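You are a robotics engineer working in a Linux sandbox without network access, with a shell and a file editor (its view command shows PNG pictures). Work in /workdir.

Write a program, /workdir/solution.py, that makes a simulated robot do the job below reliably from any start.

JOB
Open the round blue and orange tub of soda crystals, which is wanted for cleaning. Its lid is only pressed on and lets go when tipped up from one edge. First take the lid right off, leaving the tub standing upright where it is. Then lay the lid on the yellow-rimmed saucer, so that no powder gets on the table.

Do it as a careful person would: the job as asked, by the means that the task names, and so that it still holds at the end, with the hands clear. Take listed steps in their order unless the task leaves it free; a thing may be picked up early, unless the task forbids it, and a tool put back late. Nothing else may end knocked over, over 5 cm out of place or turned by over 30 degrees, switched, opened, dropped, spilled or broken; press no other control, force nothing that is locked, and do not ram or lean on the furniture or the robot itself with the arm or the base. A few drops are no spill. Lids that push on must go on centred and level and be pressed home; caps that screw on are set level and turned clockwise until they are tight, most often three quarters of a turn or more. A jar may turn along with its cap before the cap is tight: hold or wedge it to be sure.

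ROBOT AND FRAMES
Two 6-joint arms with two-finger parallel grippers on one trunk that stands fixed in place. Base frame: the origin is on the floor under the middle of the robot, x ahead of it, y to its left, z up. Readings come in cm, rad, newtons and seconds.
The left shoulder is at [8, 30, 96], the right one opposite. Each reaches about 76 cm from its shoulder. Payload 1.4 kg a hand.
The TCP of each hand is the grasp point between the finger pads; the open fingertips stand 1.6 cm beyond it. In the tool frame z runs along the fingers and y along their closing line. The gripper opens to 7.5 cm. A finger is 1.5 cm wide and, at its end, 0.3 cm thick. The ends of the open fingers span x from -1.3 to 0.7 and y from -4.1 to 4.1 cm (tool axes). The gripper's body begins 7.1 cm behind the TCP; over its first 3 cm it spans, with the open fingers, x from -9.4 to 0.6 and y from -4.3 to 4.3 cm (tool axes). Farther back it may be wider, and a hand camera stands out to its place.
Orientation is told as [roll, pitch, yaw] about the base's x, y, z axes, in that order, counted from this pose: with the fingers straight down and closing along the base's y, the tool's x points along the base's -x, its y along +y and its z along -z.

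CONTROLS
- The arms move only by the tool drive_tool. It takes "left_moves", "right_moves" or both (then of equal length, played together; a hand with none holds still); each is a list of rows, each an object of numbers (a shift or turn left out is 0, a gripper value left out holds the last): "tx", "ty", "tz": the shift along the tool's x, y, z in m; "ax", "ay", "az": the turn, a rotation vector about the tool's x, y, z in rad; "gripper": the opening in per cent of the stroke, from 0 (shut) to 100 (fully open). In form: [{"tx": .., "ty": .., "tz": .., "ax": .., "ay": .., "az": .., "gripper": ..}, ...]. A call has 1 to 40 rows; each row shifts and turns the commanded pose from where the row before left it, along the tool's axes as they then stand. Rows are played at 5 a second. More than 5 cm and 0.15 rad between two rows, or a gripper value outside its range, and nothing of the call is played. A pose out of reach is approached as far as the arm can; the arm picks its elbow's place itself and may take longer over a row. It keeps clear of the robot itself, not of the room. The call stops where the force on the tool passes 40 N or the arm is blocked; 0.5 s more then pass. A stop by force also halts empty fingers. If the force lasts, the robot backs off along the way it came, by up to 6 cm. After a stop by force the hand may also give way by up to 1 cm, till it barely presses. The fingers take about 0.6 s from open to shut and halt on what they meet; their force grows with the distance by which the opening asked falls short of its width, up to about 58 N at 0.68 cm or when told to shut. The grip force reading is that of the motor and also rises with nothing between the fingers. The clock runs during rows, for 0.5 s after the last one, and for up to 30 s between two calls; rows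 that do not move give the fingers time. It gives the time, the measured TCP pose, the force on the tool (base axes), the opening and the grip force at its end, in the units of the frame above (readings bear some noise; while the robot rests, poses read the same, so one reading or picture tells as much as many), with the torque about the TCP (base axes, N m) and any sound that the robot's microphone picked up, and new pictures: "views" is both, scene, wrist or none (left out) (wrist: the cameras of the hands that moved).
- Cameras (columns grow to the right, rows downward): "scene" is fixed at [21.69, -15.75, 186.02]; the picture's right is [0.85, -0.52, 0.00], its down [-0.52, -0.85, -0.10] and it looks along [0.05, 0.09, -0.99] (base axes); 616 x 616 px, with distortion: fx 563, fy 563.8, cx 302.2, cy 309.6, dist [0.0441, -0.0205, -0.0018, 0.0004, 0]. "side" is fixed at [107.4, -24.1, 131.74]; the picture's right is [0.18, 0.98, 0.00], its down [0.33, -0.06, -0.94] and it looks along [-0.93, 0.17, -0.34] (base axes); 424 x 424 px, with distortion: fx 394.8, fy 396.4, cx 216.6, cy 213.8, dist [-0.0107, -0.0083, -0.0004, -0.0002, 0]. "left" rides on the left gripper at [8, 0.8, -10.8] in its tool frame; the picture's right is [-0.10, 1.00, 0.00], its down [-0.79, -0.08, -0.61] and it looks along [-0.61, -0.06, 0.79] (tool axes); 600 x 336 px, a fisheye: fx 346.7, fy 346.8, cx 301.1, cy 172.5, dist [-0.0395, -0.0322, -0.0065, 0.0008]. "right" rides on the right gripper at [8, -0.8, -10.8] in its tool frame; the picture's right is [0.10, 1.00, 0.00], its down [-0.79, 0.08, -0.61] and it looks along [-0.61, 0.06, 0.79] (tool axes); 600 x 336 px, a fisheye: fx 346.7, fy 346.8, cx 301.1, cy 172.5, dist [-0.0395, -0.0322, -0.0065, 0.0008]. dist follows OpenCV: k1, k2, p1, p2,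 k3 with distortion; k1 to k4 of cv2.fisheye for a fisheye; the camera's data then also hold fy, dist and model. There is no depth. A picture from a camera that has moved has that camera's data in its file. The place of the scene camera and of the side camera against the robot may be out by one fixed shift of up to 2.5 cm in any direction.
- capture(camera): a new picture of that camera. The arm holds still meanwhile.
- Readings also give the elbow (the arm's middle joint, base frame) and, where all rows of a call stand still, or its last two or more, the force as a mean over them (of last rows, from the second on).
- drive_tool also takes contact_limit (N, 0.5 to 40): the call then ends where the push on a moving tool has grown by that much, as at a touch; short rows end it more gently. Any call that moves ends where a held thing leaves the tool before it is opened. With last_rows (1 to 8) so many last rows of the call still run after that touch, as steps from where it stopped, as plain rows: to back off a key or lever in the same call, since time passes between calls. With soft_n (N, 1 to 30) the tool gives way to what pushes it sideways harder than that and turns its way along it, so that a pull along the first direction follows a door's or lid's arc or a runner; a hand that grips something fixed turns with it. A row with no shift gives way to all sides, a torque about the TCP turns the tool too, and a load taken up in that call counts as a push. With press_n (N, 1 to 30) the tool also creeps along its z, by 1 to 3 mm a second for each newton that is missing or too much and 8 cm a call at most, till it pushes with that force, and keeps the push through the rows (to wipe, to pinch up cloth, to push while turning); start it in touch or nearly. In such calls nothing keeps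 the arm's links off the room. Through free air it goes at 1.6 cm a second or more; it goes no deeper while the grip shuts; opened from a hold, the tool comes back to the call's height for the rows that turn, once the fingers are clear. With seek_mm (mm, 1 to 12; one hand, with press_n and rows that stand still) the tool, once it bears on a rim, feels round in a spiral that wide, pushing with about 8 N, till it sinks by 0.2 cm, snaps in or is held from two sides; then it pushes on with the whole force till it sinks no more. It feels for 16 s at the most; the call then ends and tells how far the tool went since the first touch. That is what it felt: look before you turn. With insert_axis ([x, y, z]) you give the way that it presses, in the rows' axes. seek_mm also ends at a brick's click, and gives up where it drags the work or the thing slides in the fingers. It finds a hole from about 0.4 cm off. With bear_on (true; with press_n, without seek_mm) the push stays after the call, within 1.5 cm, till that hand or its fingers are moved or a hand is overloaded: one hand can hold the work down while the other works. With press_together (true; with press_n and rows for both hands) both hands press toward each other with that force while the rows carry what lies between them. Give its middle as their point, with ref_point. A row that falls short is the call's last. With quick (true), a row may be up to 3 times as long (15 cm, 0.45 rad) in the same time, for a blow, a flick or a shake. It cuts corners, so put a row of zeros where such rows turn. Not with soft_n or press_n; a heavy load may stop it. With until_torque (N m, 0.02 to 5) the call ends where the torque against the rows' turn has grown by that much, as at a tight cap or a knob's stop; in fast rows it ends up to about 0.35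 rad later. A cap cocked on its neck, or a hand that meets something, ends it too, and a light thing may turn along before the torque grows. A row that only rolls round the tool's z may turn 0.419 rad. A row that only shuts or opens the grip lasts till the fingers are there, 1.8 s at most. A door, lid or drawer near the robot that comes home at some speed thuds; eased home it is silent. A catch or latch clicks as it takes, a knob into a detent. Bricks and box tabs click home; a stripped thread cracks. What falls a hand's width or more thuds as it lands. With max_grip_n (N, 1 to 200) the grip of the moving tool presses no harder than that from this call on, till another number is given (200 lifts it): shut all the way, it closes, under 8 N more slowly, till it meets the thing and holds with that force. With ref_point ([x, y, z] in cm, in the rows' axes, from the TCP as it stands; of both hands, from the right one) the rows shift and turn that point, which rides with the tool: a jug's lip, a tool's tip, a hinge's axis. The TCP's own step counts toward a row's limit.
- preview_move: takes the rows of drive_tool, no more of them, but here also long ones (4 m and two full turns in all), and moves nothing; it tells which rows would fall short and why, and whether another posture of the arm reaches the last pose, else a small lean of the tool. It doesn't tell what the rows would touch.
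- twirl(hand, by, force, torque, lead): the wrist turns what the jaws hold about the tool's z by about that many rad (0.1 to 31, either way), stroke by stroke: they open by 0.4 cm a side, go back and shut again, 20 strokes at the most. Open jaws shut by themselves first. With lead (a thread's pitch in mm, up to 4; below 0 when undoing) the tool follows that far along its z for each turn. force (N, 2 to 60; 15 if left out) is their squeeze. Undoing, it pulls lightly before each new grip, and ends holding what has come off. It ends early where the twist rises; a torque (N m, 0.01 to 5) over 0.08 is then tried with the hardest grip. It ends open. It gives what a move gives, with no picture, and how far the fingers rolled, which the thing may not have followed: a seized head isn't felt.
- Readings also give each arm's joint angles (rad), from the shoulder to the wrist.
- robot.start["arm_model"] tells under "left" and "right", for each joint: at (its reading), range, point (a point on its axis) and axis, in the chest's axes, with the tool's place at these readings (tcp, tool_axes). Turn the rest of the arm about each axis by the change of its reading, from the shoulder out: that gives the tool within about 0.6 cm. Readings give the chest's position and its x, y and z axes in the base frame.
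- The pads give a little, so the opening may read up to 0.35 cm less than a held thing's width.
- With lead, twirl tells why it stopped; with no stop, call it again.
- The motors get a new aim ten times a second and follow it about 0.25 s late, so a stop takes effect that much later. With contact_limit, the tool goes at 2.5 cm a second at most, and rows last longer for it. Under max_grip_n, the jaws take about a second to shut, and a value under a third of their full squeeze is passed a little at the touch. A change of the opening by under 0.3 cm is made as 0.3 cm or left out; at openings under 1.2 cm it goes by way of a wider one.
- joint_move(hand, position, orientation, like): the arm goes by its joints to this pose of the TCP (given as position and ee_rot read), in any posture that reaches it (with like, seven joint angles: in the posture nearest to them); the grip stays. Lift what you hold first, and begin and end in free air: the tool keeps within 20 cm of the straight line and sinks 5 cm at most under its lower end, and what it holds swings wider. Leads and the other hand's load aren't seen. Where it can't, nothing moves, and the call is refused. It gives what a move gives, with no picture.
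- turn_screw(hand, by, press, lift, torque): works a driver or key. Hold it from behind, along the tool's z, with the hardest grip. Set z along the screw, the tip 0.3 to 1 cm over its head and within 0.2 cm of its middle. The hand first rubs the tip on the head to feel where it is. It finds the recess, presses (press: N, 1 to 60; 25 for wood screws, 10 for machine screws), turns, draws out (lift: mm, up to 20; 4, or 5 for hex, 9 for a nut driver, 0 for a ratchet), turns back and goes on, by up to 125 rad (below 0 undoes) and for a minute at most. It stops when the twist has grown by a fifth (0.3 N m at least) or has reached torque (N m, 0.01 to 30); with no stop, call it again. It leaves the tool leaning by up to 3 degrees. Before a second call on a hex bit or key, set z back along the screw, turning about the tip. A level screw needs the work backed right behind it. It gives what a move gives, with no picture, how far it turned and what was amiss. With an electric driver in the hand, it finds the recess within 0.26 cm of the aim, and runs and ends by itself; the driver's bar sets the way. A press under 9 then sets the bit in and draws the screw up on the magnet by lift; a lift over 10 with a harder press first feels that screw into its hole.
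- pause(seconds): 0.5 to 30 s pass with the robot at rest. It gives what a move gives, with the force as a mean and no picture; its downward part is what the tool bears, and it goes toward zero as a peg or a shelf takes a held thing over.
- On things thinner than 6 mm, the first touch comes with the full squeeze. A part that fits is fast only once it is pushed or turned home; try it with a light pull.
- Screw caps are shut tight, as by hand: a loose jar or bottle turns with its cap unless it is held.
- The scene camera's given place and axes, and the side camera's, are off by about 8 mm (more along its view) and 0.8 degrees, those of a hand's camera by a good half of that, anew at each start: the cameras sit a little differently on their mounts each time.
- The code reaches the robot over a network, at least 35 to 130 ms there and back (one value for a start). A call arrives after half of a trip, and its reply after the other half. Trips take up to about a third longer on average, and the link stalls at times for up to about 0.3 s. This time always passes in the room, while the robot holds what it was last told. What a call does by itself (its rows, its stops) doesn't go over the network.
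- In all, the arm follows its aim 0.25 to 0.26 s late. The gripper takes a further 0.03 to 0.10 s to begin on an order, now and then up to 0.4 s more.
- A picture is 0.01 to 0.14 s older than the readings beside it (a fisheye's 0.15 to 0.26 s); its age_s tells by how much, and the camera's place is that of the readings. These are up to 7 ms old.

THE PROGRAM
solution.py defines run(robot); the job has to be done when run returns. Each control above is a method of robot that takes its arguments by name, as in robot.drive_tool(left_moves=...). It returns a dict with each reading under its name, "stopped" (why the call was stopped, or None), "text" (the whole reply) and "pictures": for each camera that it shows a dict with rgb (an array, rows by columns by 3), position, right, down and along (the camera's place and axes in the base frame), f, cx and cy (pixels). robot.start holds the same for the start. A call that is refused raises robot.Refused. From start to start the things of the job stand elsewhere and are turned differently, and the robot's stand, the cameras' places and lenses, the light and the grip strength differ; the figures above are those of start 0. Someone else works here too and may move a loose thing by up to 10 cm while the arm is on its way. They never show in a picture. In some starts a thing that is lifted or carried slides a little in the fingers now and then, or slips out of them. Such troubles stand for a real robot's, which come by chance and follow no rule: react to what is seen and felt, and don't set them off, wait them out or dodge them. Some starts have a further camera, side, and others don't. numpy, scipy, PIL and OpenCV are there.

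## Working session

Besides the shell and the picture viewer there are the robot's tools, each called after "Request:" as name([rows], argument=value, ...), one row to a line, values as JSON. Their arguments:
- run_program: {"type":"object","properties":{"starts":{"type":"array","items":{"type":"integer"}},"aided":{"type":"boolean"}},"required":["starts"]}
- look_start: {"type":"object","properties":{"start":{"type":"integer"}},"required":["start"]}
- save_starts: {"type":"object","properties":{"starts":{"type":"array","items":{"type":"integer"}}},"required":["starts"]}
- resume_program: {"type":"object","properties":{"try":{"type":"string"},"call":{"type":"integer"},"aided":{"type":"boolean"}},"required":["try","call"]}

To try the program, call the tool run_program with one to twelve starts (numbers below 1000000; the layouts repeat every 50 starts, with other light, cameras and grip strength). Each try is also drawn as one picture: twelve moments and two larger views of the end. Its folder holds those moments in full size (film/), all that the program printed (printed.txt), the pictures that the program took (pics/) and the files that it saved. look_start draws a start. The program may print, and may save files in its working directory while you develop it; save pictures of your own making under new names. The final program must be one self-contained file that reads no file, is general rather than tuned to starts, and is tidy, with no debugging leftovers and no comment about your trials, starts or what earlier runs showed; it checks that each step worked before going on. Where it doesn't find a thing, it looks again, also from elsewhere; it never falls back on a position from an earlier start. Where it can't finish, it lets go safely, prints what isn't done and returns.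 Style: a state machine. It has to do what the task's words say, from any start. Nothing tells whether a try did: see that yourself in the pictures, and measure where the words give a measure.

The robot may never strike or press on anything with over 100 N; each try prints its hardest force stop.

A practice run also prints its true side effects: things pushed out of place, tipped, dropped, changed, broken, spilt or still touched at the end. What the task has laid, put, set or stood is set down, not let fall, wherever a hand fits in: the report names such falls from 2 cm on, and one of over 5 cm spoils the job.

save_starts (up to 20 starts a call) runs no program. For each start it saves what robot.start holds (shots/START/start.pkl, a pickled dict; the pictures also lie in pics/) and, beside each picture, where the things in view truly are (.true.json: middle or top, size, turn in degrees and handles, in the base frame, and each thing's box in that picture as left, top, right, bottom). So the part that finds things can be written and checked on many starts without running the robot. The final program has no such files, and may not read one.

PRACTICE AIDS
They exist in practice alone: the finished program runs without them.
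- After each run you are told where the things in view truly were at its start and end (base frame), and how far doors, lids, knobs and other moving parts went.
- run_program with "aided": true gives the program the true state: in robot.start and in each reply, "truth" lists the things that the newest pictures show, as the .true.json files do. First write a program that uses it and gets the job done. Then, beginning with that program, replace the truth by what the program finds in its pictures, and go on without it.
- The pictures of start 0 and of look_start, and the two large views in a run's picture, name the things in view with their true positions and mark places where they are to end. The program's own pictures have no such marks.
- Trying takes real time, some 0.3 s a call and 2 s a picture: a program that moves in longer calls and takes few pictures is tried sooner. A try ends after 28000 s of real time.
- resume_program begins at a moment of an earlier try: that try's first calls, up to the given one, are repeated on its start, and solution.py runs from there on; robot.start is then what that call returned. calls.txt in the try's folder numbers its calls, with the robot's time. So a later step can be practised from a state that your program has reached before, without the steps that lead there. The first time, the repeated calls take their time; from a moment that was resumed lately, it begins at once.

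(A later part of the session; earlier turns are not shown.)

```bash
cd /workdir && python3 dev/t64.py '045*'
```

```text
045_0    Q 4+ nx -35 lean  4.7 upx -17 gap 0.52 rec 0.08 dep2.6 up 1.07 low-0.91 lat 0.02 t0
045_100  Q 4  nx -39 lean  8.2 upx -19 gap 0.43 rec 0.14 dep3.0 up 1.19 low-1.11 lat-0.02 t0
         Q 6  nx -38 lean  7.5 upx -18 gap 0.45 rec 0.11 dep2.6 up 0.90 low-1.20 lat-0.00 t0
         Q 9+ nx -38 lean  7.7 upx -19 gap 0.44 rec 0.12 dep2.8 up 1.51 low-0.69 lat 0.04 t0
045_104  Q 4+ nx -29 lean  7.0 upx -18 gap 0.49 rec 0.11 dep2.7 up 1.50 low-0.89 lat 0.00 t0
045_108  Q 4  nx -26 lean 10.4 upx -13 gap 0.39 rec 0.17 dep2.4 up 0.71 low-1.00 lat 0.00 t0
         Q 6  nx -31 lean  8.1 upx -12 gap 0.22 rec 0.12 dep2.8 up 1.15 low-0.84 lat-0.02 t0
         Q 9  nx -29 lean  9.4 upx -13 gap 0.44 rec 0.16 dep2.7 up 0.90 low-1.00 lat 0.01 t0
         Q12+ nx -33 lean  8.7 upx -12 gap 0.50 rec 0.14 dep2.3 up 1.24 low-0.36 lat 0.01 t0
045_124  Q 4  nx -32 lean  8.0 upx -19 gap 0.46 rec 0.14 dep2.7 up 1.26 low-0.94 lat 0.02 t0
         Q 6  nx -30 lean  7.3 upx -19 gap 0.39 rec 0.11 dep2.7 up 1.12 low-1.09 lat 0.02 t0
         Q 9  nx -31 lean  7.4 upx -18 gap 0.35 rec 0.12 dep2.7 up 1.41 low-0.61 lat 0.02 t0
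         Q12+ nx -31 lean  8.0 upx -18 gap-0.28 rec 0.14 dep3.0 up 1.71 low-0.28 lat 0.05 t0
045_24   Q 4  nx -33 lean  3.6 upx  -9 gap 0.41 rec 0.06 dep2.4 up 0.31 low-1.57 lat-0.01 t0
         Q 6  nx -34 lean  3.4 upx  -9 gap 0.47 rec 0.06 dep2.5 up 0.44 low-1.30 lat 0.00 t0
         Q 9+ nx -34 lean  3.7 upx  -9 gap 0.40 rec 0.05 dep2.3 up 0.31 low-1.43 lat 0.04 t0
045_4    Q 4  nx -32 lean  3.8 upx -10 gap 0.29 rec 0.06 dep2.5 up 0.48 low-1.48 lat 0.02 t0
         Q 6  nx -33 lean  3.6 upx -10 gap 0.32 rec 0.06 dep2.7 up 0.70 low-1.37 lat-0.00 t0
         Q 9+ nx -33 lean  3.8 upx -10 gap 0.31 rec 0.07 dep2.6 up 1.01 low-0.90 lat 0.00 t0
045_50   Q 4  nx -34 lean  6.1 upx -17 gap 0.43 rec 0.11 dep2.6 up 0.73 low-1.37 lat-0.04 t0
         Q 6  nx -33 lean  5.9 upx -17 gap 0.46 rec 0.10 dep2.5 up 0.87 low-1.05 lat-0.01 t1
         Q 9  nx -32 lean  5.3 upx -18 gap 0.47 rec 0.09 dep3.0 up 1.40 low-0.90 lat 0.01 t0
         Q12+ nx -34 lean  6.1 upx -17 gap 0.49 rec 0.10 dep2.7 up 1.64 low-0.36 lat 0.02 t0
045_54   Q 4  nx -33 lean  5.8 upx -11 gap 0.38 rec 0.09 dep2.8 up 0.59 low-1.58 lat 0.02 t0
         Q 6+ nx -31 lean  5.7 upx -11 gap 0.40 rec 0.08 dep2.6 up 1.22 low-0.80 lat 0.03 t0
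045_58   Q 4  nx -35 lean  6.4 upx -10 gap 0.44 rec 0.11 dep2.5 up 0.44 low-1.53 lat-0.01 t0
         Q 6+ nx -32 lean  5.8 upx -11 gap 0.53 rec 0.09 dep2.6 up 1.45 low-0.65 lat 0.00 t0
045_74   Q 4+ nx -33 lean  5.8 upx -10 gap 0.43 rec 0.08 dep2.7 up 0.72 low-1.23 lat 0.04 t0
045_8    Q 4+ nx  23 lean  3.3 upx   2 gap 0.16 rec 0.05 dep2.9 up 1.52 low-0.86 lat 0.04 t0
```

```bash
cd /workdir && cat mk.sh && wc -l src/*.py && cat src/a_head.py src/e_job.py
```

```text
#!/bin/sh
# mk.sh [extra files]: build solution.py; no extras = the final form
cd /workdir && cat src/a_head.py src/b_vis.py src/c_kin.py src/d_plan.py src/e_job.py "$@" > solution.py && python3 -m py_compile solution.py && wc -l solution.py
  117 src/a_head.py
  357 src/b_vis.py
  254 src/c_kin.py
  241 src/d_plan.py
  381 src/e_job.py
 1350 total
"""Open the tub of soda crystals and lay its lid on the saucer.

The tub is wider than a gripper opens, and a hand on the lid only holds the lid shut. So
both hands clamp the tub's wall between their fingertips, and one of them opens its jaws
under the lid's skirt: the lower finger stays on the wall while the upper one tips the lid
up. One hand then pinches the rim of the loose lid, carries it over and lays it down.

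Lengths are in cm, angles in rad, forces in N.
"""
from collections import namedtuple
from contextlib import suppress
from dataclasses import dataclass

import cv2
import numpy as np
from scipy.ndimage import map_coordinates
from scipy.optimize import least_squares
from scipy.spatial.transform import Rotation

# The things. Heights on the tub count from the top of its lid.
LID_RADIUS, LID_HEIGHT = 5.9, 0.88
RING_INNER, RING_OUTER, RING_DEPTH = 4.3, 4.95, 0.14  # the blue ring printed on the lid
TUB_HEIGHT, TUB_TOP_RADIUS, TUB_FOOT_RADIUS = 11.1, 5.53, 4.99
LABEL_TOP, LABEL_BOTTOM = 1.47, 10.77
SAUCER_RADIUS, SAUCER_HEIGHT = 7.0, 1.9

# The robot.
HANDS = ("left", "right")
JOINTS = [0, 1, 3, 4, 5, 6]
STIFFNESS = np.array([80.0, 80.0, 80.0, 15.0, 15.0, 15.0])  # N m / rad
FRICTION_LAG = np.array([4, 11, 7, 7, 6, 4]) / 1000  # how far a moving joint trails its aim
LEAST_BEND = 0.15  # an elbow that is straighter than this does not follow its aim
STROKE = 7.5
TIP = np.array([-0.15, 0.0, 1.55])  # middle of the fingers' ends, tool axes
TIP_HALF_WIDTH = 0.6
# A finger's outline in the hand camera's view, tool axes, y counted from its pad.
FINGER = np.array([[0.6, 2.24, -5.0], [0.6, 1.55, -3.3], [0.6, 0.76, -1.5], [0.6, 0.26, 1.1],
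                   [0.47, 0.15, 1.53], [0.47, 0.0, 1.53], [-0.79, 0.0, 1.3], [-2.55, 0.0, -1.0],
                   [-3.78, 0.0, -3.0]])
# Balls (tool axes, radius) that stand for the fingertips, the camera, the motor and the body.
HULL = np.array([[*TIP, 1], [8, 0, -10.8, 2.4], [-4.4, 0, -13, 3], [-4.4, 0, -18, 3]]
                + [[x, y, z, 0.3] for x in (0.4, -9.2) for y in (-4, 4) for z in (-7.3, -10)])
# The outline of a lid that is pinched by its rim, tool axes.
HELD_LID = np.array([[6.3 * np.sin(t), y, 4.5 + 6.3 * np.cos(t)]
                     for t in np.linspace(0, 2 * np.pi, 24) for y in (-0.9, 0.9)])
FINGERS_DOWN = np.diag([-1.0, 1.0, -1.0])
UP = np.array([0.0, 0.0, 1.0])

NEAR, FAR = 2.5, 8.0  # how far from its guessed place a hand's camera looks for a thing
SURVEY_HEIGHT = 95.0  # about the height at which the fixed cameras look for things
MOST_SETBACKS = 8


class Setback(Exception):
    """A step did not work out."""


# ---------------------------------------------------------------- geometry

def unit(v):
    v = np.asarray(v, float)
    return v / np.linalg.norm(v, axis=-1, keepdims=True)


def turn(vector):
    return cv2.Rodrigues(np.asarray(vector, float))[0]


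def turn_vector(matrix):
    return Rotation.from_matrix(matrix).as_rotvec()


def heading(azimuth):
    return np.array([np.cos(azimuth), np.sin(azimuth), 0.0])


def azimuth_of(v):
    return np.arctan2(v[1], v[0])


def level(v):
    return v * [1, 1, 0]


def flat_distance(a, b):
    return float(np.hypot(a[0] - b[0], a[1] - b[1]))


def lattice(xs, ys, zs):
    return np.stack(np.meshgrid(xs, ys, zs), -1).reshape(-1, 3)


def spokes(normal, count):
    """Unit vectors all round the given normal."""
    a = unit(np.cross([0.0, 1.0, 0.0], normal))
    t = np.linspace(0, 2 * np.pi, count, endpoint=False)
    return np.outer(np.cos(t), a) + np.outer(np.sin(t), np.cross(normal, a))


def side_grip(azimuth, dip, side):
    """Tool axes with the fingers one above the other, dipping below the horizontal."""
    z = heading(azimuth) * np.cos(dip) - UP * np.sin(dip)
    y = side * unit(UP - z * z[2])
    return np.column_stack([np.cross(y, z), y, z])


def level_grip(azimuth, dip):
    """Tool axes with the fingers side by side, dipping below the horizontal."""
    z, y = heading(azimuth) * np.cos(dip) - UP * np.sin(dip), heading(azimuth + np.pi / 2)
    return np.column_stack([np.cross(y, z), y, z])


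def wall_radius(depth):
    """The tub's radius this far under the top of its lid."""
    return np.interp(depth, [0.4, TUB_HEIGHT], [TUB_TOP_RADIUS, TUB_FOOT_RADIUS])




# ---------------------------------------------------------------- the job

class Job:
    """The state machine: each state is a method that returns the next one, or None at the end."""

    def __init__(self, robot):
        self.robot = robot
        self.arms = Arms(robot)
        self.layout = None
        self.ways = ()  # the approaches in use
        self.failed = []  # approaches that came to nothing
        self.attempt = 0  # the index of the attempt that is next
        self.unloaded = {}  # the aims at which the hands only just touch the tub
        self.squeeze = 0.0
        self.tub_seen = None  # the tub as the working hand's camera last saw it
        self.seat = None  # where the fingertips took the lid
        self.laying = None
        self.saucer = None  # its place in the readings of the arm that carries the lid
        self.lid_loose = self.lid_off = self.lid_laid = False
        self.setbacks = []

    # ------------------------------------------------------------ moving

    def top(self, arm):
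        return self.layout.tub + arm.offset

    def travel(self, goals, widths=None):
        """Move over the things to these joint angles; an arm without a goal goes home."""
        paths = {}
        for arm in self.arms.both:
            floor = self.top(arm)[2] + 3.5 if self.layout else arm.kin.lowest(arm.home)
            if arm in goals or np.abs(arm.aim - arm.home).max() > 0.05:
                paths[arm] = arm.overhead(goals.get(arm, arm.home), floor)
        if paths:
            self.arms.drive(paths, widths)

    def park(self, swing=0.0):
        goals = {arm: arm.home + [swing * np.sign(arm.kin.point[0, 1]), 0, 0, 0, 0, 0]
                 for arm in self.arms.both}
        self.travel(goals)
        for arm in goals:
            self.arms.reset(arm)

    def move_to(self, gap, **options):
        """Take the fingertips straight to this distance from the tub's wall."""
        self.arms.drive({way.arm: way.arm.straight(*way.pose(self.top(way.arm), gap))
                         for way in self.ways}, **options)

    def mend_heights(self):
        """Bring fingertips that are too high or too low to their heights on the tub."""
        self.arms.settle({way.arm: (way.arm.tip + way.slack(self.top(way.arm)) * UP, way.axes)
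                          for way in self.ways}, 0.45, pace=0.5)

    def touch(self, gap):
        """Line the fingertips up by sight, then bring them slowly to the wall."""
        for way in self.ways:
            for _ in range(3):
                change = self.find_tub(way.arm, 2.5)
                self.arms.settle({way.arm: way.pose(self.top(way.arm), 1.8)}, 0.4)
                if change < 0.5:
                    break
        self.arms.settle({way.arm: way.pose(self.top(way.arm), 0.9) for way in self.ways}, pace=1.0)
        self.move_to(gap, pace=0.4)
        self.mend_heights()

    def back_off(self, gap):
        """Take the hands from the tub, lowering them first so that a raised lid is not dragged."""
        self.mend_heights()
        self.move_to(gap, pace=1.0)

    def next_attempt(self):
        """The attempt that is next, made gentler for each time that an arm was stopped."""
        attempt, stops = ATTEMPTS[self.attempt], sum("blocked" in s for s in self.setbacks)
        return attempt._replace(force=ATTEMPTS[0].force * 0.9 ** stops) if stops else attempt

    def take_rim(self, arm):
        self.arms.grip(arm, 0.0, max_grip_n=GRIP, rest=2)
        if not arm.feels_lid():
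            raise Setback("the fingers missed the lid's rim")

    def carry_to(self, arm, tip, axes):
        """Take the lid, held level and clear of the tub, to this pose."""
        self.arms.drive({arm: arm.overhead(arm.angles(tip, axes), self.top(arm)[2] + 2)}, pace=2.0)

    # ------------------------------------------------------------ looking

    def view(self, camera):
        return Picture(self.robot.capture(camera=camera)["pictures"][camera])

    def fixed_views(self):
        return (self.view(c) for c in ("scene", "side") if c in self.robot.start["pictures"])

    def clear_views(self):
        """Pictures of the fixed cameras with the arms parked, then with them swung aside."""
        for swing in (0.0, 0.3):
            self.park(swing)
            yield from self.fixed_views()

    def find_tub(self, arm, span):
        """Correct the tub's place by the hand's camera; gives the size of the correction."""
        picture, before, shift = arm.picture(), self.top(arm), self.layout.seating.shift
        if self.lid_loose and span > NEAR:
            self.layout.seating = seating(picture, arm.apparent(before), arm.lean @ UP, span)
        top = arm.locate(picture, self.layout.seating.outline, before, span)
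        if top is None:
            raise Setback("the tub and its lid are not where they were")
        arm.offset = top - self.layout.tub
        return np.linalg.norm(top - before) + 2 * np.linalg.norm(self.layout.seating.shift - shift)

    def sight(self, plan):
        """Plan the approaches, look at the tub from their lookouts, and plan anew from the sight."""
        scale = 1 + 0.2 * (len(self.setbacks) % 3)
        for look in range(4):
            self.ways = plan(self.arms.both, self.layout, self.failed)
            goals = {way.arm: way.arm.angles(*way.lookout(self.top(way.arm), scale))
                     for way in self.ways}
            self.travel(goals, {way.arm: way.width if look else STROKE for way in self.ways})
            if max([self.find_tub(way.arm, FAR) for way in self.ways]) < 2.0 and look:
                break
        self.move_to(STANDOFF, widths={way.arm: way.width for way in self.ways}, pace=1.5)

    def tub_at_hand(self, arm):
        return fit_outline(arm.picture(), self.layout.seating.outline, arm.apparent(self.top(arm)),
                           arm.lean @ UP)

    def lid_gap(self, arm):
        """How far the lid's near edge stands above its seat on the tub; nan if that is unclear."""
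        picture, tub = arm.picture(), self.tub_seen
        body = fit_outline(picture, body_outline, tub.top, tub.normal, slack=0.5, lean=0.04)
        return lid_rise(picture, body) if body.share > 0.5 else np.nan

    # ------------------------------------------------------------ states: loosening the lid

    def survey(self):
        """Find the tub and the saucer."""
        for picture in self.clear_views():
            layout = read_layout(picture, self.layout)
            if layout:
                if self.layout and flat_distance(layout.tub, self.layout.tub) > 3.0:
                    for arm in self.arms.both:
                        arm.offset[:2] = 0
                self.layout = layout
                return self.sight_lid if self.lid_loose else self.sight_tub
        raise Setback("the saucer and the tub with its lid are not both in view")

    def sight_tub(self):
        self.sight(plan_clamp)
        return self.clamp

    def clamp(self):
        """Squeeze the tub's wall between the two hands, as hard as asked or as they can."""
        brace, attempt = self.ways[1], self.next_attempt()
        self.touch(0.0)
        self.unloaded = {way.arm: way.arm.aim for way in self.ways}
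        touches, self.squeeze = [way.arm.tip for way in self.ways], 0.0
        for step in [3.0] * 9 + [1.5, 0.75]:
            force = self.squeeze + step
            aims = {way.arm: self.unloaded[way.arm] + force * way.give(way.arm.q)
                    for way in self.ways}
            strain = max(arm.kin.strain(arm.q, aim, attempt.lag, attempt.force)
                         for arm, aim in aims.items())
            if force > attempt.squeeze or strain > 1:
                continue
            self.arms.drive({arm: [aim] for arm, aim in aims.items()}, rest=0)
            self.squeeze = force
            if brace.slack(self.top(brace.arm)) > 0.8:
                brace.push = level(brace.push)
            if any(flat_distance(way.arm.tip, tip) > 2.2 for way, tip in zip(self.ways, touches)):
                self.arms.drive({arm: [aim] for arm, aim in self.unloaded.items()}, rest=0)
                raise Setback("the tub slides between the hands")
        return self.pry

    def pry(self):
        """Open the jaws under the lid's skirt so that its edge comes up, and ease it down again."""
        way, attempt = self.ways[0], self.next_attempt()
        self.attempt = (self.attempt + 1) % len(ATTEMPTS)
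        arm, clamped = way.arm, way.arm.aim
        for lift in np.linspace(min(attempt.lift, 0.35 * self.squeeze), 0, 8):
            lifting = arm.shifted(0.25 * UP) + arm.kin.give(arm.q, lift * UP)
            if arm.kin.strain(arm.q, lifting, attempt.lag, attempt.force) < 1.13:
                break
        self.arms.drive({arm: [lifting]}, {arm: PRY_WIDTH + 0.5}, rest=0)
        self.tub_seen = self.tub_at_hand(arm)
        width = arm.width + attempt.stroke + np.clip(way.slack(self.top(arm)) + 0.3, -0.4, 0.8)
        for further in (0.0, 0.5):
            self.lid_loose = True  # if the stroke is cut short, a pull at the lid has to tell
            self.arms.grip(arm, width + further, rest=0)
            self.lid_loose = self.lid_gap(arm) > 0.14
            if self.lid_loose:
                break
        self.arms.drive({arm: [clamped]}, {arm: PRY_WIDTH}, rest=0)
        return self.unclamp

    def unclamp(self):
        self.arms.drive({arm: [aim] for arm, aim in self.unloaded.items()}, pace=1.0, rest=0)
        self.back_off(STANDOFF + 0.5)
        if self.lid_loose:
            self.ways = ()
            return self.survey
        if self.attempt:
            return self.clamp
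        raise Setback("the lid does not let go")

    # ------------------------------------------------------------ states: moving the lid

    def sight_lid(self):
        self.sight(plan_pinch)
        return self.pinch

    def pinch(self):
        """Take the loose lid by as much as it stands out from the tub's wall."""
        way = self.ways[0]
        overhang = min(self.layout.seating.overhang(way.ahead), OVERHANG)
        if overhang < -0.3:
            raise Setback("the lid's rim does not stand out toward the hand")
        self.touch(-0.2 - overhang)
        self.take_rim(way.arm)
        self.seat = way.arm.tip
        return self.free if overhang < OVERHANG - 0.7 else self.lift

    def free(self):
        """Raise the lid a little and see to it that the tub stays behind."""
        way = self.ways[0]
        arm, askew = way.arm, self.layout.seating.overhang(way.ahead) > 0.6
        self.tub_seen = self.tub_at_hand(arm)
        for rise in (1.4, 1.8, 2.2):
            self.arms.drive({arm: arm.straight(self.seat + rise * UP, way.axes)}, pace=0.5)
            if arm.tip[2] > self.seat[2] + 1.1 and (askew or self.lid_gap(arm) > 0.5):
                return self.draw
        self.arms.drive({arm: arm.straight(self.seat, way.axes)}, pace=0.5)
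        self.lid_loose = False
        raise Setback("the lid does not come off")

    def draw(self):
        """Draw the lid out over the tub's rim and rest it there."""
        way, seating = self.ways[0], self.layout.seating
        arm, back = way.arm, self.seat - (OVERHANG - seating.overhang(way.ahead)) * way.ahead
        for tip in (self.seat, back):
            self.arms.drive({arm: arm.straight(tip + DRAW_RISE * UP, way.axes)}, pace=0.7)
        self.arms.settle({arm: (back + 0.4 * UP, way.axes)}, 0.3, pace=0.5)
        self.arms.grip(arm, PINCH_WIDTH)
        before = self.tub_seen.top - seating.shift
        if body_shift(arm.picture(), before, self.tub_seen.normal, -way.ahead) > OVERHANG / 2:
            self.arms.drive({arm: arm.straight(self.seat, way.axes)}, pace=0.5)
            raise Setback("the tub has come along with the lid")
        return self.regrip

    def regrip(self):
        """Take the lid again, now with the fingers well over and under it."""
        way = self.ways[0]
        arm, deep = way.arm, self.seat - 0.1 * way.ahead - 0.2 * UP
        for back in (flat_distance(arm.tip, deep), 0.0):
            self.arms.settle({arm: (deep - back * way.ahead, way.axes)}, 0.3, pace=0.7)
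        self.take_rim(arm)
        return self.lift

    def lift(self):
        way = self.ways[0]
        way.arm.holds_lid = self.lid_off = True
        self.arms.drive({way.arm: way.arm.straight(self.seat + CARRY_RISE * UP, way.axes)}, pace=0.8)
        return self.carry

    def carry(self):
        """Bring the lid over the saucer as the hand's camera shows it."""
        arm = self.ways[0].arm
        _, self.laying = plan_lay(arm, self.layout, np.sign(arm.axes[2, 1]))
        if self.laying is None:
            raise Setback("the hand cannot get at the saucer")
        self.saucer = self.layout.saucer + arm.offset
        self.carry_to(arm, *self.laying.pose(self.saucer, TUB_HEIGHT - SAUCER_HEIGHT + CARRY_RISE))
        self.arms.drive({arm: arm.straight(*self.laying.pose(self.saucer, 12.0))}, pace=1.5)
        for rise, span in ((9.0, FAR), (6.0, NEAR)):
            saucer = arm.locate(arm.picture(), saucer_outline, self.saucer, span)
            if saucer is None:
                raise Setback("the saucer is not where it was")
            self.saucer = saucer
            self.arms.settle({arm: self.laying.pose(saucer, rise)}, 0.4, pace=1.5)
        self.layout.saucer[:2] = (self.saucer - arm.offset)[:2]
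        return self.line_up

    def line_up(self):
        """Tip the lid toward the saucer and centre it as the camera overhead shows the two."""
        arm, ahead, rise = self.ways[0].arm, heading(self.laying.azimuth), 4.2
        for _ in range(4):
            self.arms.settle({arm: self.laying.pose(self.saucer, rise, LAY_DIP)}, 0.3, pace=1.0)
            if not arm.feels_lid():
                raise Setback("the lid has slipped from the fingers")
            stray = lid_stray(self.view("scene"), self.layout.saucer, rise, unit(UP + LAY_DIP * ahead))
            if stray is None or np.linalg.norm(stray - LAY_LEAD * ahead) < 0.9:
                return self.lay
            self.saucer = self.saucer - (stray - LAY_LEAD * ahead)
        raise Setback("the lid does not come over the saucer's middle")

    def lay(self):
        """Set the lid's far edge down on the saucer; whatever stops the hand ends the descent."""
        arm, pose = self.ways[0].arm, self.laying.pose
        with suppress(Setback):
            self.arms.drive({arm: arm.straight(*pose(self.saucer, 2.4, LAY_DIP))}, pace=0.5)
        return self.release

    def release(self):
        """Open, and let the lid's near edge slide down off the lower finger."""
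        arm, pose = self.ways[0].arm, self.laying.pose
        arm.holds_lid = False
        self.arms.grip(arm, LEAVE_WIDTH)
        for rise, back in LEAVE_PATH:
            self.arms.drive({arm: arm.straight(*pose(self.saucer, rise, LEAVE_DIP, back))}, pace=0.5)
        return self.check

    def check(self):
        """See where the lid has come to lie; one that is back on the tub is taken again."""
        self.ways = ()
        for picture in self.clear_views():
            if find_lid(picture, self.layout.tub, UP, 4.0) is not None:
                self.lid_off = False
                return self.survey
            stray = lid_stray(picture, self.layout.saucer, 0.6)
            if stray is not None and np.linalg.norm(stray) < 3.0:
                self.lid_laid = True
                return self.finish
        self.setbacks.append("the lid shows neither on the saucer nor on the tub")
        return self.finish

    def finish(self):
        self.park()

    # ------------------------------------------------------------ states: after a setback

    def recover(self):
        """Get the hands clear of the things and begin again with a fresh look."""
        if any(arm.holds_lid and arm.feels_lid() for arm in self.arms.both):
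            return self.bring_back
        self.failed += self.ways
        try:
            for way in self.ways:
                way.arm.holds_lid = False
                self.arms.grip(way.arm, way.width)
            if any(way.is_at(self.top(way.arm)) for way in self.ways):
                self.back_off(STANDOFF + OVERHANG * self.lid_loose)
        finally:
            self.ways = ()
        if self.lid_laid or len(self.setbacks) >= MOST_SETBACKS:
            return self.finish
        return self.check if self.lid_off else self.survey

    def bring_back(self):
        """Hold the lid over the tub again and look for the saucer anew."""
        way = self.ways[0]
        self.carry_to(way.arm, self.seat + CARRY_RISE * UP, way.axes)
        if self.setbacks[-2:-1] != self.setbacks[-1:] and len(self.setbacks) < MOST_SETBACKS:
            for picture in self.fixed_views():
                for disc in find_discs(picture, SURVEY_HEIGHT):
                    saucer = disc.at_height(self.layout.saucer[2])
                    if (flat_distance(saucer, self.layout.tub) > LID_RADIUS + SAUCER_RADIUS - 1
                            and abs(disc.placed(SAUCER_RADIUS)[2] - saucer[2]) < 5):
                        self.layout.saucer = saucer
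                        return self.carry
        return self.put_back

    def put_back(self):
        """Set the lid down on the tub where it was taken."""
        way = self.ways[0]
        self.arms.drive({way.arm: way.arm.straight(self.seat + 0.3 * UP, way.axes)}, pace=0.5)
        way.arm.holds_lid = self.lid_off = False
        return self.recover


def run(robot):
    job = Job(robot)
    state = job.survey
    while state is not None:
        try:
            state = state()
        except (Setback, robot.Refused) as setback:
            job.setbacks.append(str(setback))
            state = job.recover if len(job.setbacks) < MOST_SETBACKS + 4 else None
    if not job.lid_laid:
        undone = "lay the lid" if job.lid_off else "take the lid off the tub and lay it"
        print(f"Not done: {undone} on the saucer ({job.setbacks[-1]}).")
```

```bash
cd /workdir && cat src/d_plan.py src/c_kin.py
```

```text
# ---------------------------------------------------------------- planning

# The squeeze asked for, the lag and the force that an arm's strain is measured against, the
# prying arm's upward push, and its jaws' stroke.
Attempt = namedtuple("Attempt", "squeeze lag force lift stroke")
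ATTEMPTS = (Attempt(15.0, 8.9, 21.0, 3.0, 2.0),
            Attempt(21.0, 10.0, 36.0, 4.0, 2.3),
            Attempt(27.0, 10.8, 60.0, 5.0, 2.6))
USUAL_SQUEEZE, AMPLE_SQUEEZE = 18.0, 22.0
PRY_DEPTH, PRY_WIDTH, PRY_LEAN = 2.7, 1.3, np.radians(6.5)
SWAYS = np.radians([0, 8, 16])
BRACE_DOWNWARD = 0.3
BRACES = ((36, 3.4, 0.0), (32, 3.2, 0.1), (28, 3.0, 0.4))  # dip in degrees, depth, drawback
BRACE_LOOKOUTS = ((48, 7.5, 11.7), (40, 6.5, 12.3), (32, 5.5, 12.8))  # dip in degrees, up, back
PINCH_DEPTH, PINCH_WIDTH, OVERHANG, GRIP = 0.4, 3.0, 2.8, 30
DRAW_RISE = 3.6  # enough for the far edge of a lid that sags in the pinch to clear the tub's rim
CARRY_RISE = 7.0
LAY_SHORT = 2.0  # how far before the saucer's middle the fingertips set the lid down
LAY_LEAD = 0.5  # how far beyond that middle the lid then is; it slides back when let go
LAY_DIP, LEAVE_DIP = np.radians([14, 38])
LEAVE_WIDTH = 3.5
LEAVE_PATH = ((1.8, -0.1), (2.4, 4.2))  # how far up and back the opened hand goes from the lid
STANDOFF = 2.6
CLUTTER_HEIGHT = 5.0  # small things may stand about unseen


@dataclass
class Layout:
    """The top of the tub's lid and the middle of the saucer's rim."""
    tub: np.ndarray
    saucer: np.ndarray
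    seating: Seating

    def crowding(self, centres, radii):
        """How near these balls come to the table, the things and the trunk; inf if they touch."""
        heights = centres[:, 2] - (self.tub[2] - TUB_HEIGHT)
        rooms = [heights, np.maximum(centres[:, 0] - 15, centres[:, 2] - 103)]
        for middle, radius, height in ((self.tub, LID_RADIUS, TUB_HEIGHT),
                                       (self.saucer, SAUCER_RADIUS + 2, SAUCER_HEIGHT)):
            outside = np.linalg.norm(level(centres - middle), axis=1) - radius
            rooms.append(np.maximum(outside, heights - height))
        room = (np.array(rooms) - radii).min()
        beyond = level(centres - self.tub) @ (self.saucer - self.tub) < 0
        stoop = (CLUTTER_HEIGHT - heights + radii)[beyond].max(initial=0)
        return np.inf if room < 0.5 else 0.4 * max(3.0 - room, 0) ** 2 + stoop


def read_layout(picture, earlier):
    """The layout that a fixed camera shows, or None."""
    discs = find_discs(picture, SURVEY_HEIGHT)[:2]
    if len(discs) < 2:
        return None
    lid, saucer = sorted(discs, key=lambda disc: -disc.band)
    tub = lid.placed(LID_RADIUS)
    if earlier:
        if abs(tub[2] - earlier.tub[2]) > TUB_HEIGHT / 2:
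            return None
        tub = lid.at_height(earlier.tub[2])
    return Layout(tub, saucer.at_height(tub[2] - TUB_HEIGHT + SAUCER_HEIGHT), Seating())


@dataclass
class Approach:
    """How a hand meets the tub's wall."""
    arm: Arm
    ahead: np.ndarray  # the way it comes
    push: np.ndarray  # its force for each newton of squeeze
    axes: np.ndarray
    depth: float  # under the top of the lid
    width: float

    @property
    def distance(self):
        """How far before the tub's axis the fingertips touch."""
        aside = self.width / 2 * np.cross(UP, self.ahead) @ self.axes[:, 1]
        return np.sqrt(wall_radius(self.depth) ** 2 - aside ** 2)

    def pose(self, top, gap=0.0):
        corner = self.axes[:, 0] * TIP_HALF_WIDTH * np.clip(8 * self.ahead @ self.axes[:, 0], -1, 1)
        return top - (self.distance + gap) * self.ahead - self.depth * UP - corner, self.axes

    def slack(self, top):
        """How far the fingertips are below their height."""
        return self.pose(top)[0][2] - self.arm.tip[2]

    def is_at(self, top):
        """Whether the fingertips are at the tub rather than on their way to it."""
        return abs(self.slack(top)) < 4 and flat_distance(self.arm.tip, self.pose(top)[0]) < 5

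    def lookout(self, top, scale):
        """A pose above the things from which the hand's camera has the tub in view."""
        x, y, z = self.axes.T
        if abs(y[2]) > 0.5:
            views = [(9.5 * UP - 10.5 * unit(level(z)) + 2 * unit(level(x)), self.axes)]
        else:
            views = [(up * UP - back * self.ahead, level_grip(azimuth_of(z), np.radians(dip)))
                     for dip, up, back in BRACE_LOOKOUTS]
        easier = np.sign(np.cross(z, top - self.arm.kin.point[0])[2]) * UP
        swings = [turn(angle * easier) for angle in np.arange(0, 0.6, 0.08)]
        poses = [(top + size * swing @ place, swing @ axes)
                 for size in (scale, 1.0) for place, axes in views for swing in swings]
        return max(poses, key=lambda pose: min(self.arm.kin.margin(self.arm.solve(*pose)), 0.15))

    def give(self, q):
        """The joints' give for each newton of squeeze, whose level part aims at the tub's axis."""
        kin, axis = self.arm.kin, TIP + self.distance * self.ahead @ self.axes
        return kin.give(q, level(self.push), axis) + kin.give(q, self.push[2] * UP)

    def hardship(self, layout):
        top = layout.tub
        return hardship(self.arm, layout, [self.pose(top), self.pose(top, STANDOFF + 0.5)], self.give)


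def hardship(arm, layout, poses, give=None):
    """How badly the poses suit an arm, the first being that of its work."""
    kin, cost = arm.kin, 0.0
    for index, (tip, axes) in enumerate(poses):
        q = arm.solve(tip + arm.offset, axes)
        margin = kin.margin(q)
        if margin < -0.5:
            return np.inf
        if index == 0:
            centres, radii = kin.balls(q)
            centres = tip + (centres[1:] - centres[0]) @ arm.lean
            cost += layout.crowding(centres, radii[1:])
        if index == 0 and give:
            loaded = q + USUAL_SQUEEZE * give(q)
            margin = min(margin, kin.margin(loaded) + 0.1)
            most = USUAL_SQUEEZE / max(kin.strain(q, loaded), 0.1)
            cost += 0.03 * max(AMPLE_SQUEEZE - most, 0) ** 2
        cost += 20 * max(0.3 - margin, 0) ** 2 + 60 * max(0.03 - margin, 0)
    return cost


def awkwardness(slant):
    return slant ** 2 + 8 * max(abs(slant) - 0.53, 0)


def pry_ways(arm, azimuth):
    """Approaches, with their drawbacks, in which only the pad of the lower finger meets the wall."""
    inward = heading(azimuth)
    for slant in np.radians([0, 10, -10, 20, -20, 30, -30, 36, -36]):
        for sway in SWAYS[:3 if slant else 1]:
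            y = unit(UP - inward * np.tan(PRY_LEAN) + np.cross(UP, inward) * np.tan(sway) * np.sign(slant))
            z = heading(azimuth + slant)
            z = unit(z - UP * (z @ y) / y[2])
            for side in (1, -1):
                axes = np.column_stack([np.cross(side * y, z), side * y, z])
                yield awkwardness(slant) + (4 * sway) ** 2, Approach(arm, inward, inward, axes, PRY_DEPTH, PRY_WIDTH)


def brace_ways(arm, azimuth):
    """Approaches, with their drawbacks, in which the wall lies between the wide open fingertips."""
    push = heading(azimuth) - BRACE_DOWNWARD * UP
    for slant in np.radians([0, 10, -10, 20, -20, 30, -30, 38, -38]):
        for dip, depth, drawback in BRACES:
            ahead, axes = heading(azimuth + slant), level_grip(azimuth + slant, np.radians(dip))
            yield drawback + awkwardness(slant), Approach(arm, ahead, push, axes, depth, STROKE)


def pinch_ways(arm, side, lid):
    """Approaches, with their drawbacks, to where the lid stands out from the wall."""
    for azimuth in np.radians(np.arange(-150, 151, 7.5)):
        ahead, axes = heading(azimuth), side_grip(azimuth, 0.04, side)
        depth = PINCH_DEPTH - LID_RADIUS * lid.slope @ ahead
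        drawback = np.hypot(*lid.shift[:2]) - lid.overhang(ahead) + 30 * max(-lid.overhang(ahead), 0)
        yield drawback, Approach(arm, ahead, np.zeros(3), axes, depth, PINCH_WIDTH)


def dislike(way, failed):
    """The drawback of an approach for being like those that have failed."""
    return sum(1.5 for f in failed if (f.arm, f.width) == (way.arm, way.width) and f.ahead @ way.ahead > 0.97)


def best_way(ways, layout, failed, bound=np.inf):
    best = np.inf, None
    for cost, way in ways:
        cost += dislike(way, failed)
        if cost < min(best[0], bound):
            cost += way.hardship(layout)
            if cost < best[0]:
                best = cost, way
    return best


def plan_clamp(arms, layout, failed):
    """The prying and the bracing hand's approaches, from opposite sides of the tub."""
    best = np.inf, None
    for azimuth in np.radians(np.arange(-155, -24, 5)):
        sides = list(zip(arms, (azimuth, azimuth + np.pi)))
        for prying, bracing in (sides, sides[::-1]):
            cost, brace = best_way(brace_ways(*bracing), layout, failed, best[0])
            if cost < best[0]:
                extra, pry = best_way(pry_ways(*prying), layout, failed, best[0] - cost)
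                if cost + extra < best[0]:
                    best = cost + extra, (pry, brace)
    if best[1] is None:
        raise Setback("the hands cannot get at the tub from two sides")
    return best[1]


@dataclass
class Laying:
    """How a hand that holds the lid by its rim comes at the saucer."""
    azimuth: float
    side: float

    def pose(self, saucer, rise, dip=0.0, back=0.0):
        """The pose with the lid over the saucer's middle and the fingertips `rise` over its rim."""
        tip = saucer - (LAY_SHORT + back) * heading(self.azimuth) + rise * UP
        return tip, side_grip(self.azimuth, dip, self.side)


def plan_lay(arm, layout, side):
    best, saucer = (np.inf, None), layout.saucer
    for azimuth in np.radians(np.arange(-120, 121, 10)):
        lay = Laying(azimuth, side)
        coming = [lay.pose(saucer, 3.0, LAY_DIP), lay.pose(saucer, 6.0), lay.pose(saucer, 16.0)]
        leaving = [lay.pose(saucer, rise, LEAVE_DIP, back) for rise, back in LEAVE_PATH[::-1]]
        cost = hardship(arm, layout, coming) + hardship(arm, layout, leaving)
        facing = heading(azimuth) @ unit(saucer - layout.tub)
        cost += max(facing, 0) * max(34 - flat_distance(saucer, layout.tub), 0) / 8
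        if cost < best[0]:
            best = cost, lay
    return best


def plan_pinch(arms, layout, failed):
    """The approach of the hand that is to take the lid by its rim and carry it."""
    best = np.inf, None
    for arm in arms:
        for side in (1, -1):
            laying, _ = plan_lay(arm, layout, side)
            cost, pinch = best_way(pinch_ways(arm, side, layout.seating), layout, failed, best[0] - laying if laying < np.inf else 0)
            if laying + cost < best[0]:
                best = laying + cost, (pinch,)
    if best[1] is None:
        raise Setback("no hand can take the lid to the saucer")
    return best[1]


# ---------------------------------------------------------------- the arms

class Kinematics:
    """A swivel, three parallel pitch joints, and a wrist whose yaw and roll axes meet."""

    STRAIGHT = np.array([0, 0, np.pi / 2, 0, np.pi / 2, 0])

    def __init__(self, start, hand):
        model, chest = start["arm_model"][hand], np.array(start["chest axes"])
        self.at = np.array(model["at"])[JOINTS]
        self.low, self.high = np.array(model["range"])[JOINTS].T
        self.axis = unit(np.array(model["axis"])[JOINTS] @ chest)
        self.point = start["chest position"] + np.array(model["point"])[JOINTS] @ chest
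        self.tcp = start["chest position"] + np.array(model["tcp"]) @ chest
        self.tool = Rotation.from_matrix((np.array(model["tool_axes"]) @ chest).T).as_matrix()

        position, self.straight, points, axes = self.chain(self.STRAIGHT)
        wrist = points[4] + axes[4] * (axes[4] @ (points[5] - points[4]))
        self.wrist = self.straight.T @ (wrist - position)
        self.signs = np.sign([axes[0, 2], axes[1, 1], axes[2, 1], axes[3, 1], axes[4, 2], axes[5, 0]])
        self.links = np.diff(np.vstack([points[:4], wrist]), axis=0) @ [1j, 0, 1]
        self.stretched = np.pi / 2 - np.angle(self.links[2] / self.links[1])

    def chain(self, q):
        """The tool's position and axes, and a point and the axis of each joint."""
        rotation, shift, points, axes = np.eye(3), np.zeros(3), [], []
        for point, axis, angle in zip(self.point, self.axis, q - self.at):
            points.append(rotation @ point + shift)
            axes.append(rotation @ axis)
            rotation = rotation @ turn(axis * angle)
            shift = points[-1] - rotation @ point
        return rotation @ self.tcp + shift, rotation @ self.tool, np.array(points), np.array(axes)

    def pose(self, q):
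        return self.chain(q)[:2]

    def solve(self, position, axes, least_bend=-np.inf):
        """The joint angles for a pose, whatever their limits; too far bends the elbow backward."""
        reach = position + axes @ self.wrist - self.point[0]
        swivel = azimuth_of(reach)
        pitch, yaw, roll = Rotation.from_matrix(
            turn(-swivel * UP) @ axes @ self.straight.T).as_euler("YZX")
        foot, upper, fore, hand = self.links
        goal = reach[2] + 1j * np.hypot(*reach[:2]) - foot - hand * np.exp(1j * pitch)
        cosine = (abs(goal) ** 2 - abs(upper) ** 2 - abs(fore) ** 2) / (2 * abs(upper * fore))
        bend = np.arccos(max(cosine, -1)) if cosine < 1 else -np.arccosh(cosine)
        elbow = max(bend, least_bend) - np.angle(fore / upper)
        shoulder = np.angle(goal / (upper + fore * np.exp(1j * elbow)))
        angles = [swivel, shoulder, elbow, pitch - shoulder - elbow, yaw, roll]
        return self.STRAIGHT + self.signs * angles

    def margin(self, q):
        """How far the joints are from their limits, a stretched elbow and a locked wrist."""
        bend = q[2] - self.stretched
        return min(*(q - self.low), *(self.high - q), bend * abs(bend) - 0.03, np.sin(q[4]) - 0.2)

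    def reaches(self, q, room):
        return np.all(q > self.low + room) and np.all(q < self.high - room) and q[2] > self.stretched

    def give(self, q, force, point=TIP):
        """By how much the soft joints must be aimed beyond q to push so at a point of the tool."""
        position, tool, points, axes = self.chain(q)
        return np.cross(axes, position + tool @ point - points) @ force / 100 / STIFFNESS

    def strain(self, q, aim, most_lag=10.5, most_force=27.0):
        """How hard the arm is held off its aim; well past 1 the robot takes it for blocked."""
        position, _, points, axes = self.chain(q)
        levers, lag = np.cross(axes, position - points), self.pose(aim)[0] - position
        force = 100 * np.linalg.solve(levers.T @ (levers / STIFFNESS[:, None]), lag)
        return max(np.linalg.norm(lag) / most_lag, np.sqrt(np.linalg.norm(force) / most_force))

    def balls(self, q):
        """Centres and radii of balls that stand for the hand and the forearm."""
        position, tool, points, _ = self.chain(q)
        forearm = np.linspace(points[3], points[2], 4)
        return np.vstack([position + HULL[:, :3] @ tool.T, forearm]), np.r_[HULL[:, 3], [3.3] * 4]

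    def lowest(self, q):
        centres, radii = self.balls(q)
        return (centres[:, 2] - radii).min()


class Arm:
    """One arm: its readings, its aim, and what its camera has told about its errors."""

    def __init__(self, robot, hand):
        self.robot, self.hand = robot, hand
        self.kin = Kinematics(robot.start, hand)
        self.read(robot.start)
        self.aim = self.q
        self.home = np.array([self.q[0], -0.12, 1.52, 1.35, np.pi / 2, 0.0])  # raised and drawn back
        self.holds_lid = False
        self.offset = np.zeros(3)  # a thing's place in the readings, against that in the layout
        self.lean = np.eye(3)  # turns true directions into those of the readings
        self.mount = np.zeros(3)  # the camera's true place against its given one, tool axes
        self.finger_views = []
        self.calibrate(Picture(robot.start["pictures"][hand]))

    def read(self, reply):
        self.position = np.array(reply[f"{self.hand}_position"])
        self.axes = Rotation.from_euler("xyz", reply[f"{self.hand}_ee_rot"]).as_matrix() @ FINGERS_DOWN
        self.tip = self.position + self.axes @ TIP
        self.q = np.array(reply[f"{self.hand}_joint angles"])[JOINTS]
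        self.width = reply[f"{self.hand}_width"]

    def calibrate(self, picture):
        """Place the camera on its mount by where it sees the open fingers."""
        self.finger_views.append((picture, self.position, self.axes, self.width))
        self.mount = np.zeros(3)
        for step, count in ((0.08, 19), (0.025, 4)):
            line = np.arange(-count, count + 1) * step
            shifts = self.mount + lattice(line, line, line[1::2]) @ picture.axes @ self.axes
            self.mount = shifts[sum(finger_match(*v, shifts) for v in self.finger_views).argmax()]

    def picture(self):
        data = self.robot.capture(camera=self.hand)["pictures"][self.hand]
        if self.width > STROKE - 0.5 and len(self.finger_views) < 2:
            self.calibrate(Picture(data))
        picture = Picture(data)
        picture.position += self.axes @ self.mount
        finger = np.vstack([FINGER, [[0.8, 2.4, -7], [-9, 0, -7]]]) + [0, self.width / 2, 0]
        body = np.array([[x, y, z] for x in (1.5, -9) for y in (-6, 6) for z in (-6.6, -9)])
        parts = [finger, finger * [1, -1, 1], body] + [HELD_LID] * self.holds_lid
        for part in parts:
            picture.hide(self.position + part @ self.axes.T)
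        return picture

    def feels_lid(self):
        return 0.5 < self.width < 1.4

    def locate(self, picture, outline, guess, span):
        """Where a level thing is in the arm's readings, or None; also learns how these lean."""
        fit = search(picture, outline, self.apparent(guess), self.lean @ UP, span)
        if fit is None:
            return None
        self.lean = turn(np.cross(UP, fit.normal))
        return self.actual(fit.top)

    def apparent(self, point):
        return self.tip + self.lean @ (point - self.tip)

    def actual(self, point):
        return self.tip + self.lean.T @ (point - self.tip)

    def solve(self, tip, axes, least_bend=-np.inf):
        """The joint readings at which the fingertips are at `tip` and the tool truly has `axes`."""
        return self.kin.solve(tip - self.lean @ axes @ TIP, self.lean @ axes, least_bend)

    def angles(self, tip, axes):
        """The same for a pose that has to be in reach."""
        q = self.solve(tip, axes)
        if not self.kin.reaches(q, -0.05):
            raise Setback(f"the {self.hand} arm does not reach")
        return q

    def straight(self, tip, axes):
        """Aims that take the fingertips along a line, leading each joint by its friction."""
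        here = self.lean.T @ self.axes
        swing = turn_vector(axes @ here.T)
        parts = np.linspace(0, 1, int(np.linalg.norm(tip - self.tip) / 2) + 2)
        poses = [(self.tip + f * (tip - self.tip), turn(f * swing) @ here) for f in parts]
        line = np.array([self.solve(*pose, LEAST_BEND) for pose in poses])
        steps, lead = np.diff(line, axis=0), self.aim - self.q
        ways = np.clip(steps / 0.002, -1, 1)
        leads = ways * np.clip(np.sign(steps) * lead, FRICTION_LAG, 2 * FRICTION_LAG)
        return list(line[1:] + self.q - line[0] + leads)

    def shifted(self, shift):
        """The aim for moving the hand a little while it keeps pushing as it does."""
        here, there = (self.kin.solve(self.position + s, self.axes, LEAST_BEND) for s in (0, shift))
        return self.aim + there - here

    def overhead(self, goal, floor):
        """Aims that lead to `goal` with the whole hand above `floor` on the way."""
        path, start = [self.aim], self.kin.pose(self.aim)
        for rise in np.arange(1.5, floor - self.kin.lowest(self.aim) + 1.5, 1.5):
            q = self.kin.solve(start[0] + rise * UP, start[1])
            if not self.kin.reaches(q, 0.03):
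                break
            path.append(q)
        for q in np.linspace(path[-1], goal, 14)[:-1]:
            while self.kin.lowest(q) < floor and q[1] > self.kin.low[1] + 0.1:
                q[1] -= 0.01
            path.append(q)
        return path + [goal]

    def course(self, path, pace):
        """A path cut fine, and how many rows it takes to get to each of its points."""
        path = np.clip([self.aim, *path], self.kin.low + 0.01, self.kin.high - 0.01)
        fine = np.vstack([self.aim, *(np.linspace(a, b, 4)[1:] for a, b in zip(path, path[1:]))])
        poses = [self.kin.pose(q) for q in fine]
        steps = [max(np.linalg.norm(b[0] - a[0]) / pace,
                     np.linalg.norm(turn_vector(b[1] @ a[1].T)) / 0.11, 1e-6)
                 for a, b in zip(poses, poses[1:])]
        return fine, np.r_[0, np.cumsum(steps)]

    def rows(self, aims, width):
        poses, rows = [self.kin.pose(q) for q in (self.aim, *aims)], []
        for (a, axes), (b, then) in zip(poses, poses[1:]):
            step = np.r_[axes.T @ (b - a) / 100, turn_vector(axes.T @ then)]
            rows.append(dict(zip(("tx", "ty", "tz", "ax", "ay", "az"), step.tolist())))
            if width is not None:
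                rows[-1]["gripper"] = float(np.clip(100 * width / STROKE, 0, 100))
        return rows


class Arms:
    """Both arms, driven alone or together along paths of joint angles."""

    def __init__(self, robot):
        self.robot = robot
        self.both = [Arm(robot, hand) for hand in HANDS]

    def drive(self, paths, widths=None, pace=3.5, rest=1, **options):
        courses = {arm: arm.course(path, pace) for arm, path in paths.items()}
        count = max(int(np.ceil(rows[-1])) for _, rows in courses.values())
        parts = np.r_[np.linspace(0, 1, max(count, 1) + 1)[1:], [1] * rest]
        for chunk in np.array_split(parts, (len(parts) + 39) // 40):
            moves = {}
            for arm, (fine, rows) in courses.items():
                aims = np.column_stack([np.interp(chunk * rows[-1], rows, joint) for joint in fine.T])
                moves[f"{arm.hand}_moves"] = arm.rows(aims, (widths or {}).get(arm))
                arm.aim = aims[-1]
            reply = self.robot.drive_tool(**moves, **options)
            for arm in self.both:
                arm.read(reply)
                if reply["stopped"]:
                    arm.aim = arm.q
            if reply["stopped"]:
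                raise Setback(reply["stopped"])

    def reset(self, arm):
        """Set the robot's commanded pose to the arm's aim; a stop leaves the two apart."""
        position, axes = arm.kin.pose(arm.aim)
        orientation = Rotation.from_matrix(axes @ FINGERS_DOWN).as_euler("xyz")
        try:
            arm.read(self.robot.joint_move(hand=arm.hand, position=position.tolist(),
                                           orientation=orientation.tolist(),
                                           like=np.insert(arm.aim, 2, 0).tolist()))
        except self.robot.Refused as refusal:
            print(f"The {arm.hand} arm's aim stays uncertain: {refusal}")

    def settle(self, poses, tolerance=0.25, **options):
        """Bring the fingertips to their poses, making up for sag and friction."""
        for _ in range(4):
            paths = {arm: arm.straight(tip, axes) for arm, (tip, axes) in poses.items()
                     if np.linalg.norm((arm.tip - tip) * [0.6, 0.6, 1]) > tolerance}
            if paths:
                self.drive(paths, **options)

    def grip(self, arm, width, **options):
        self.drive({arm: []}, {arm: width}, **options)
```

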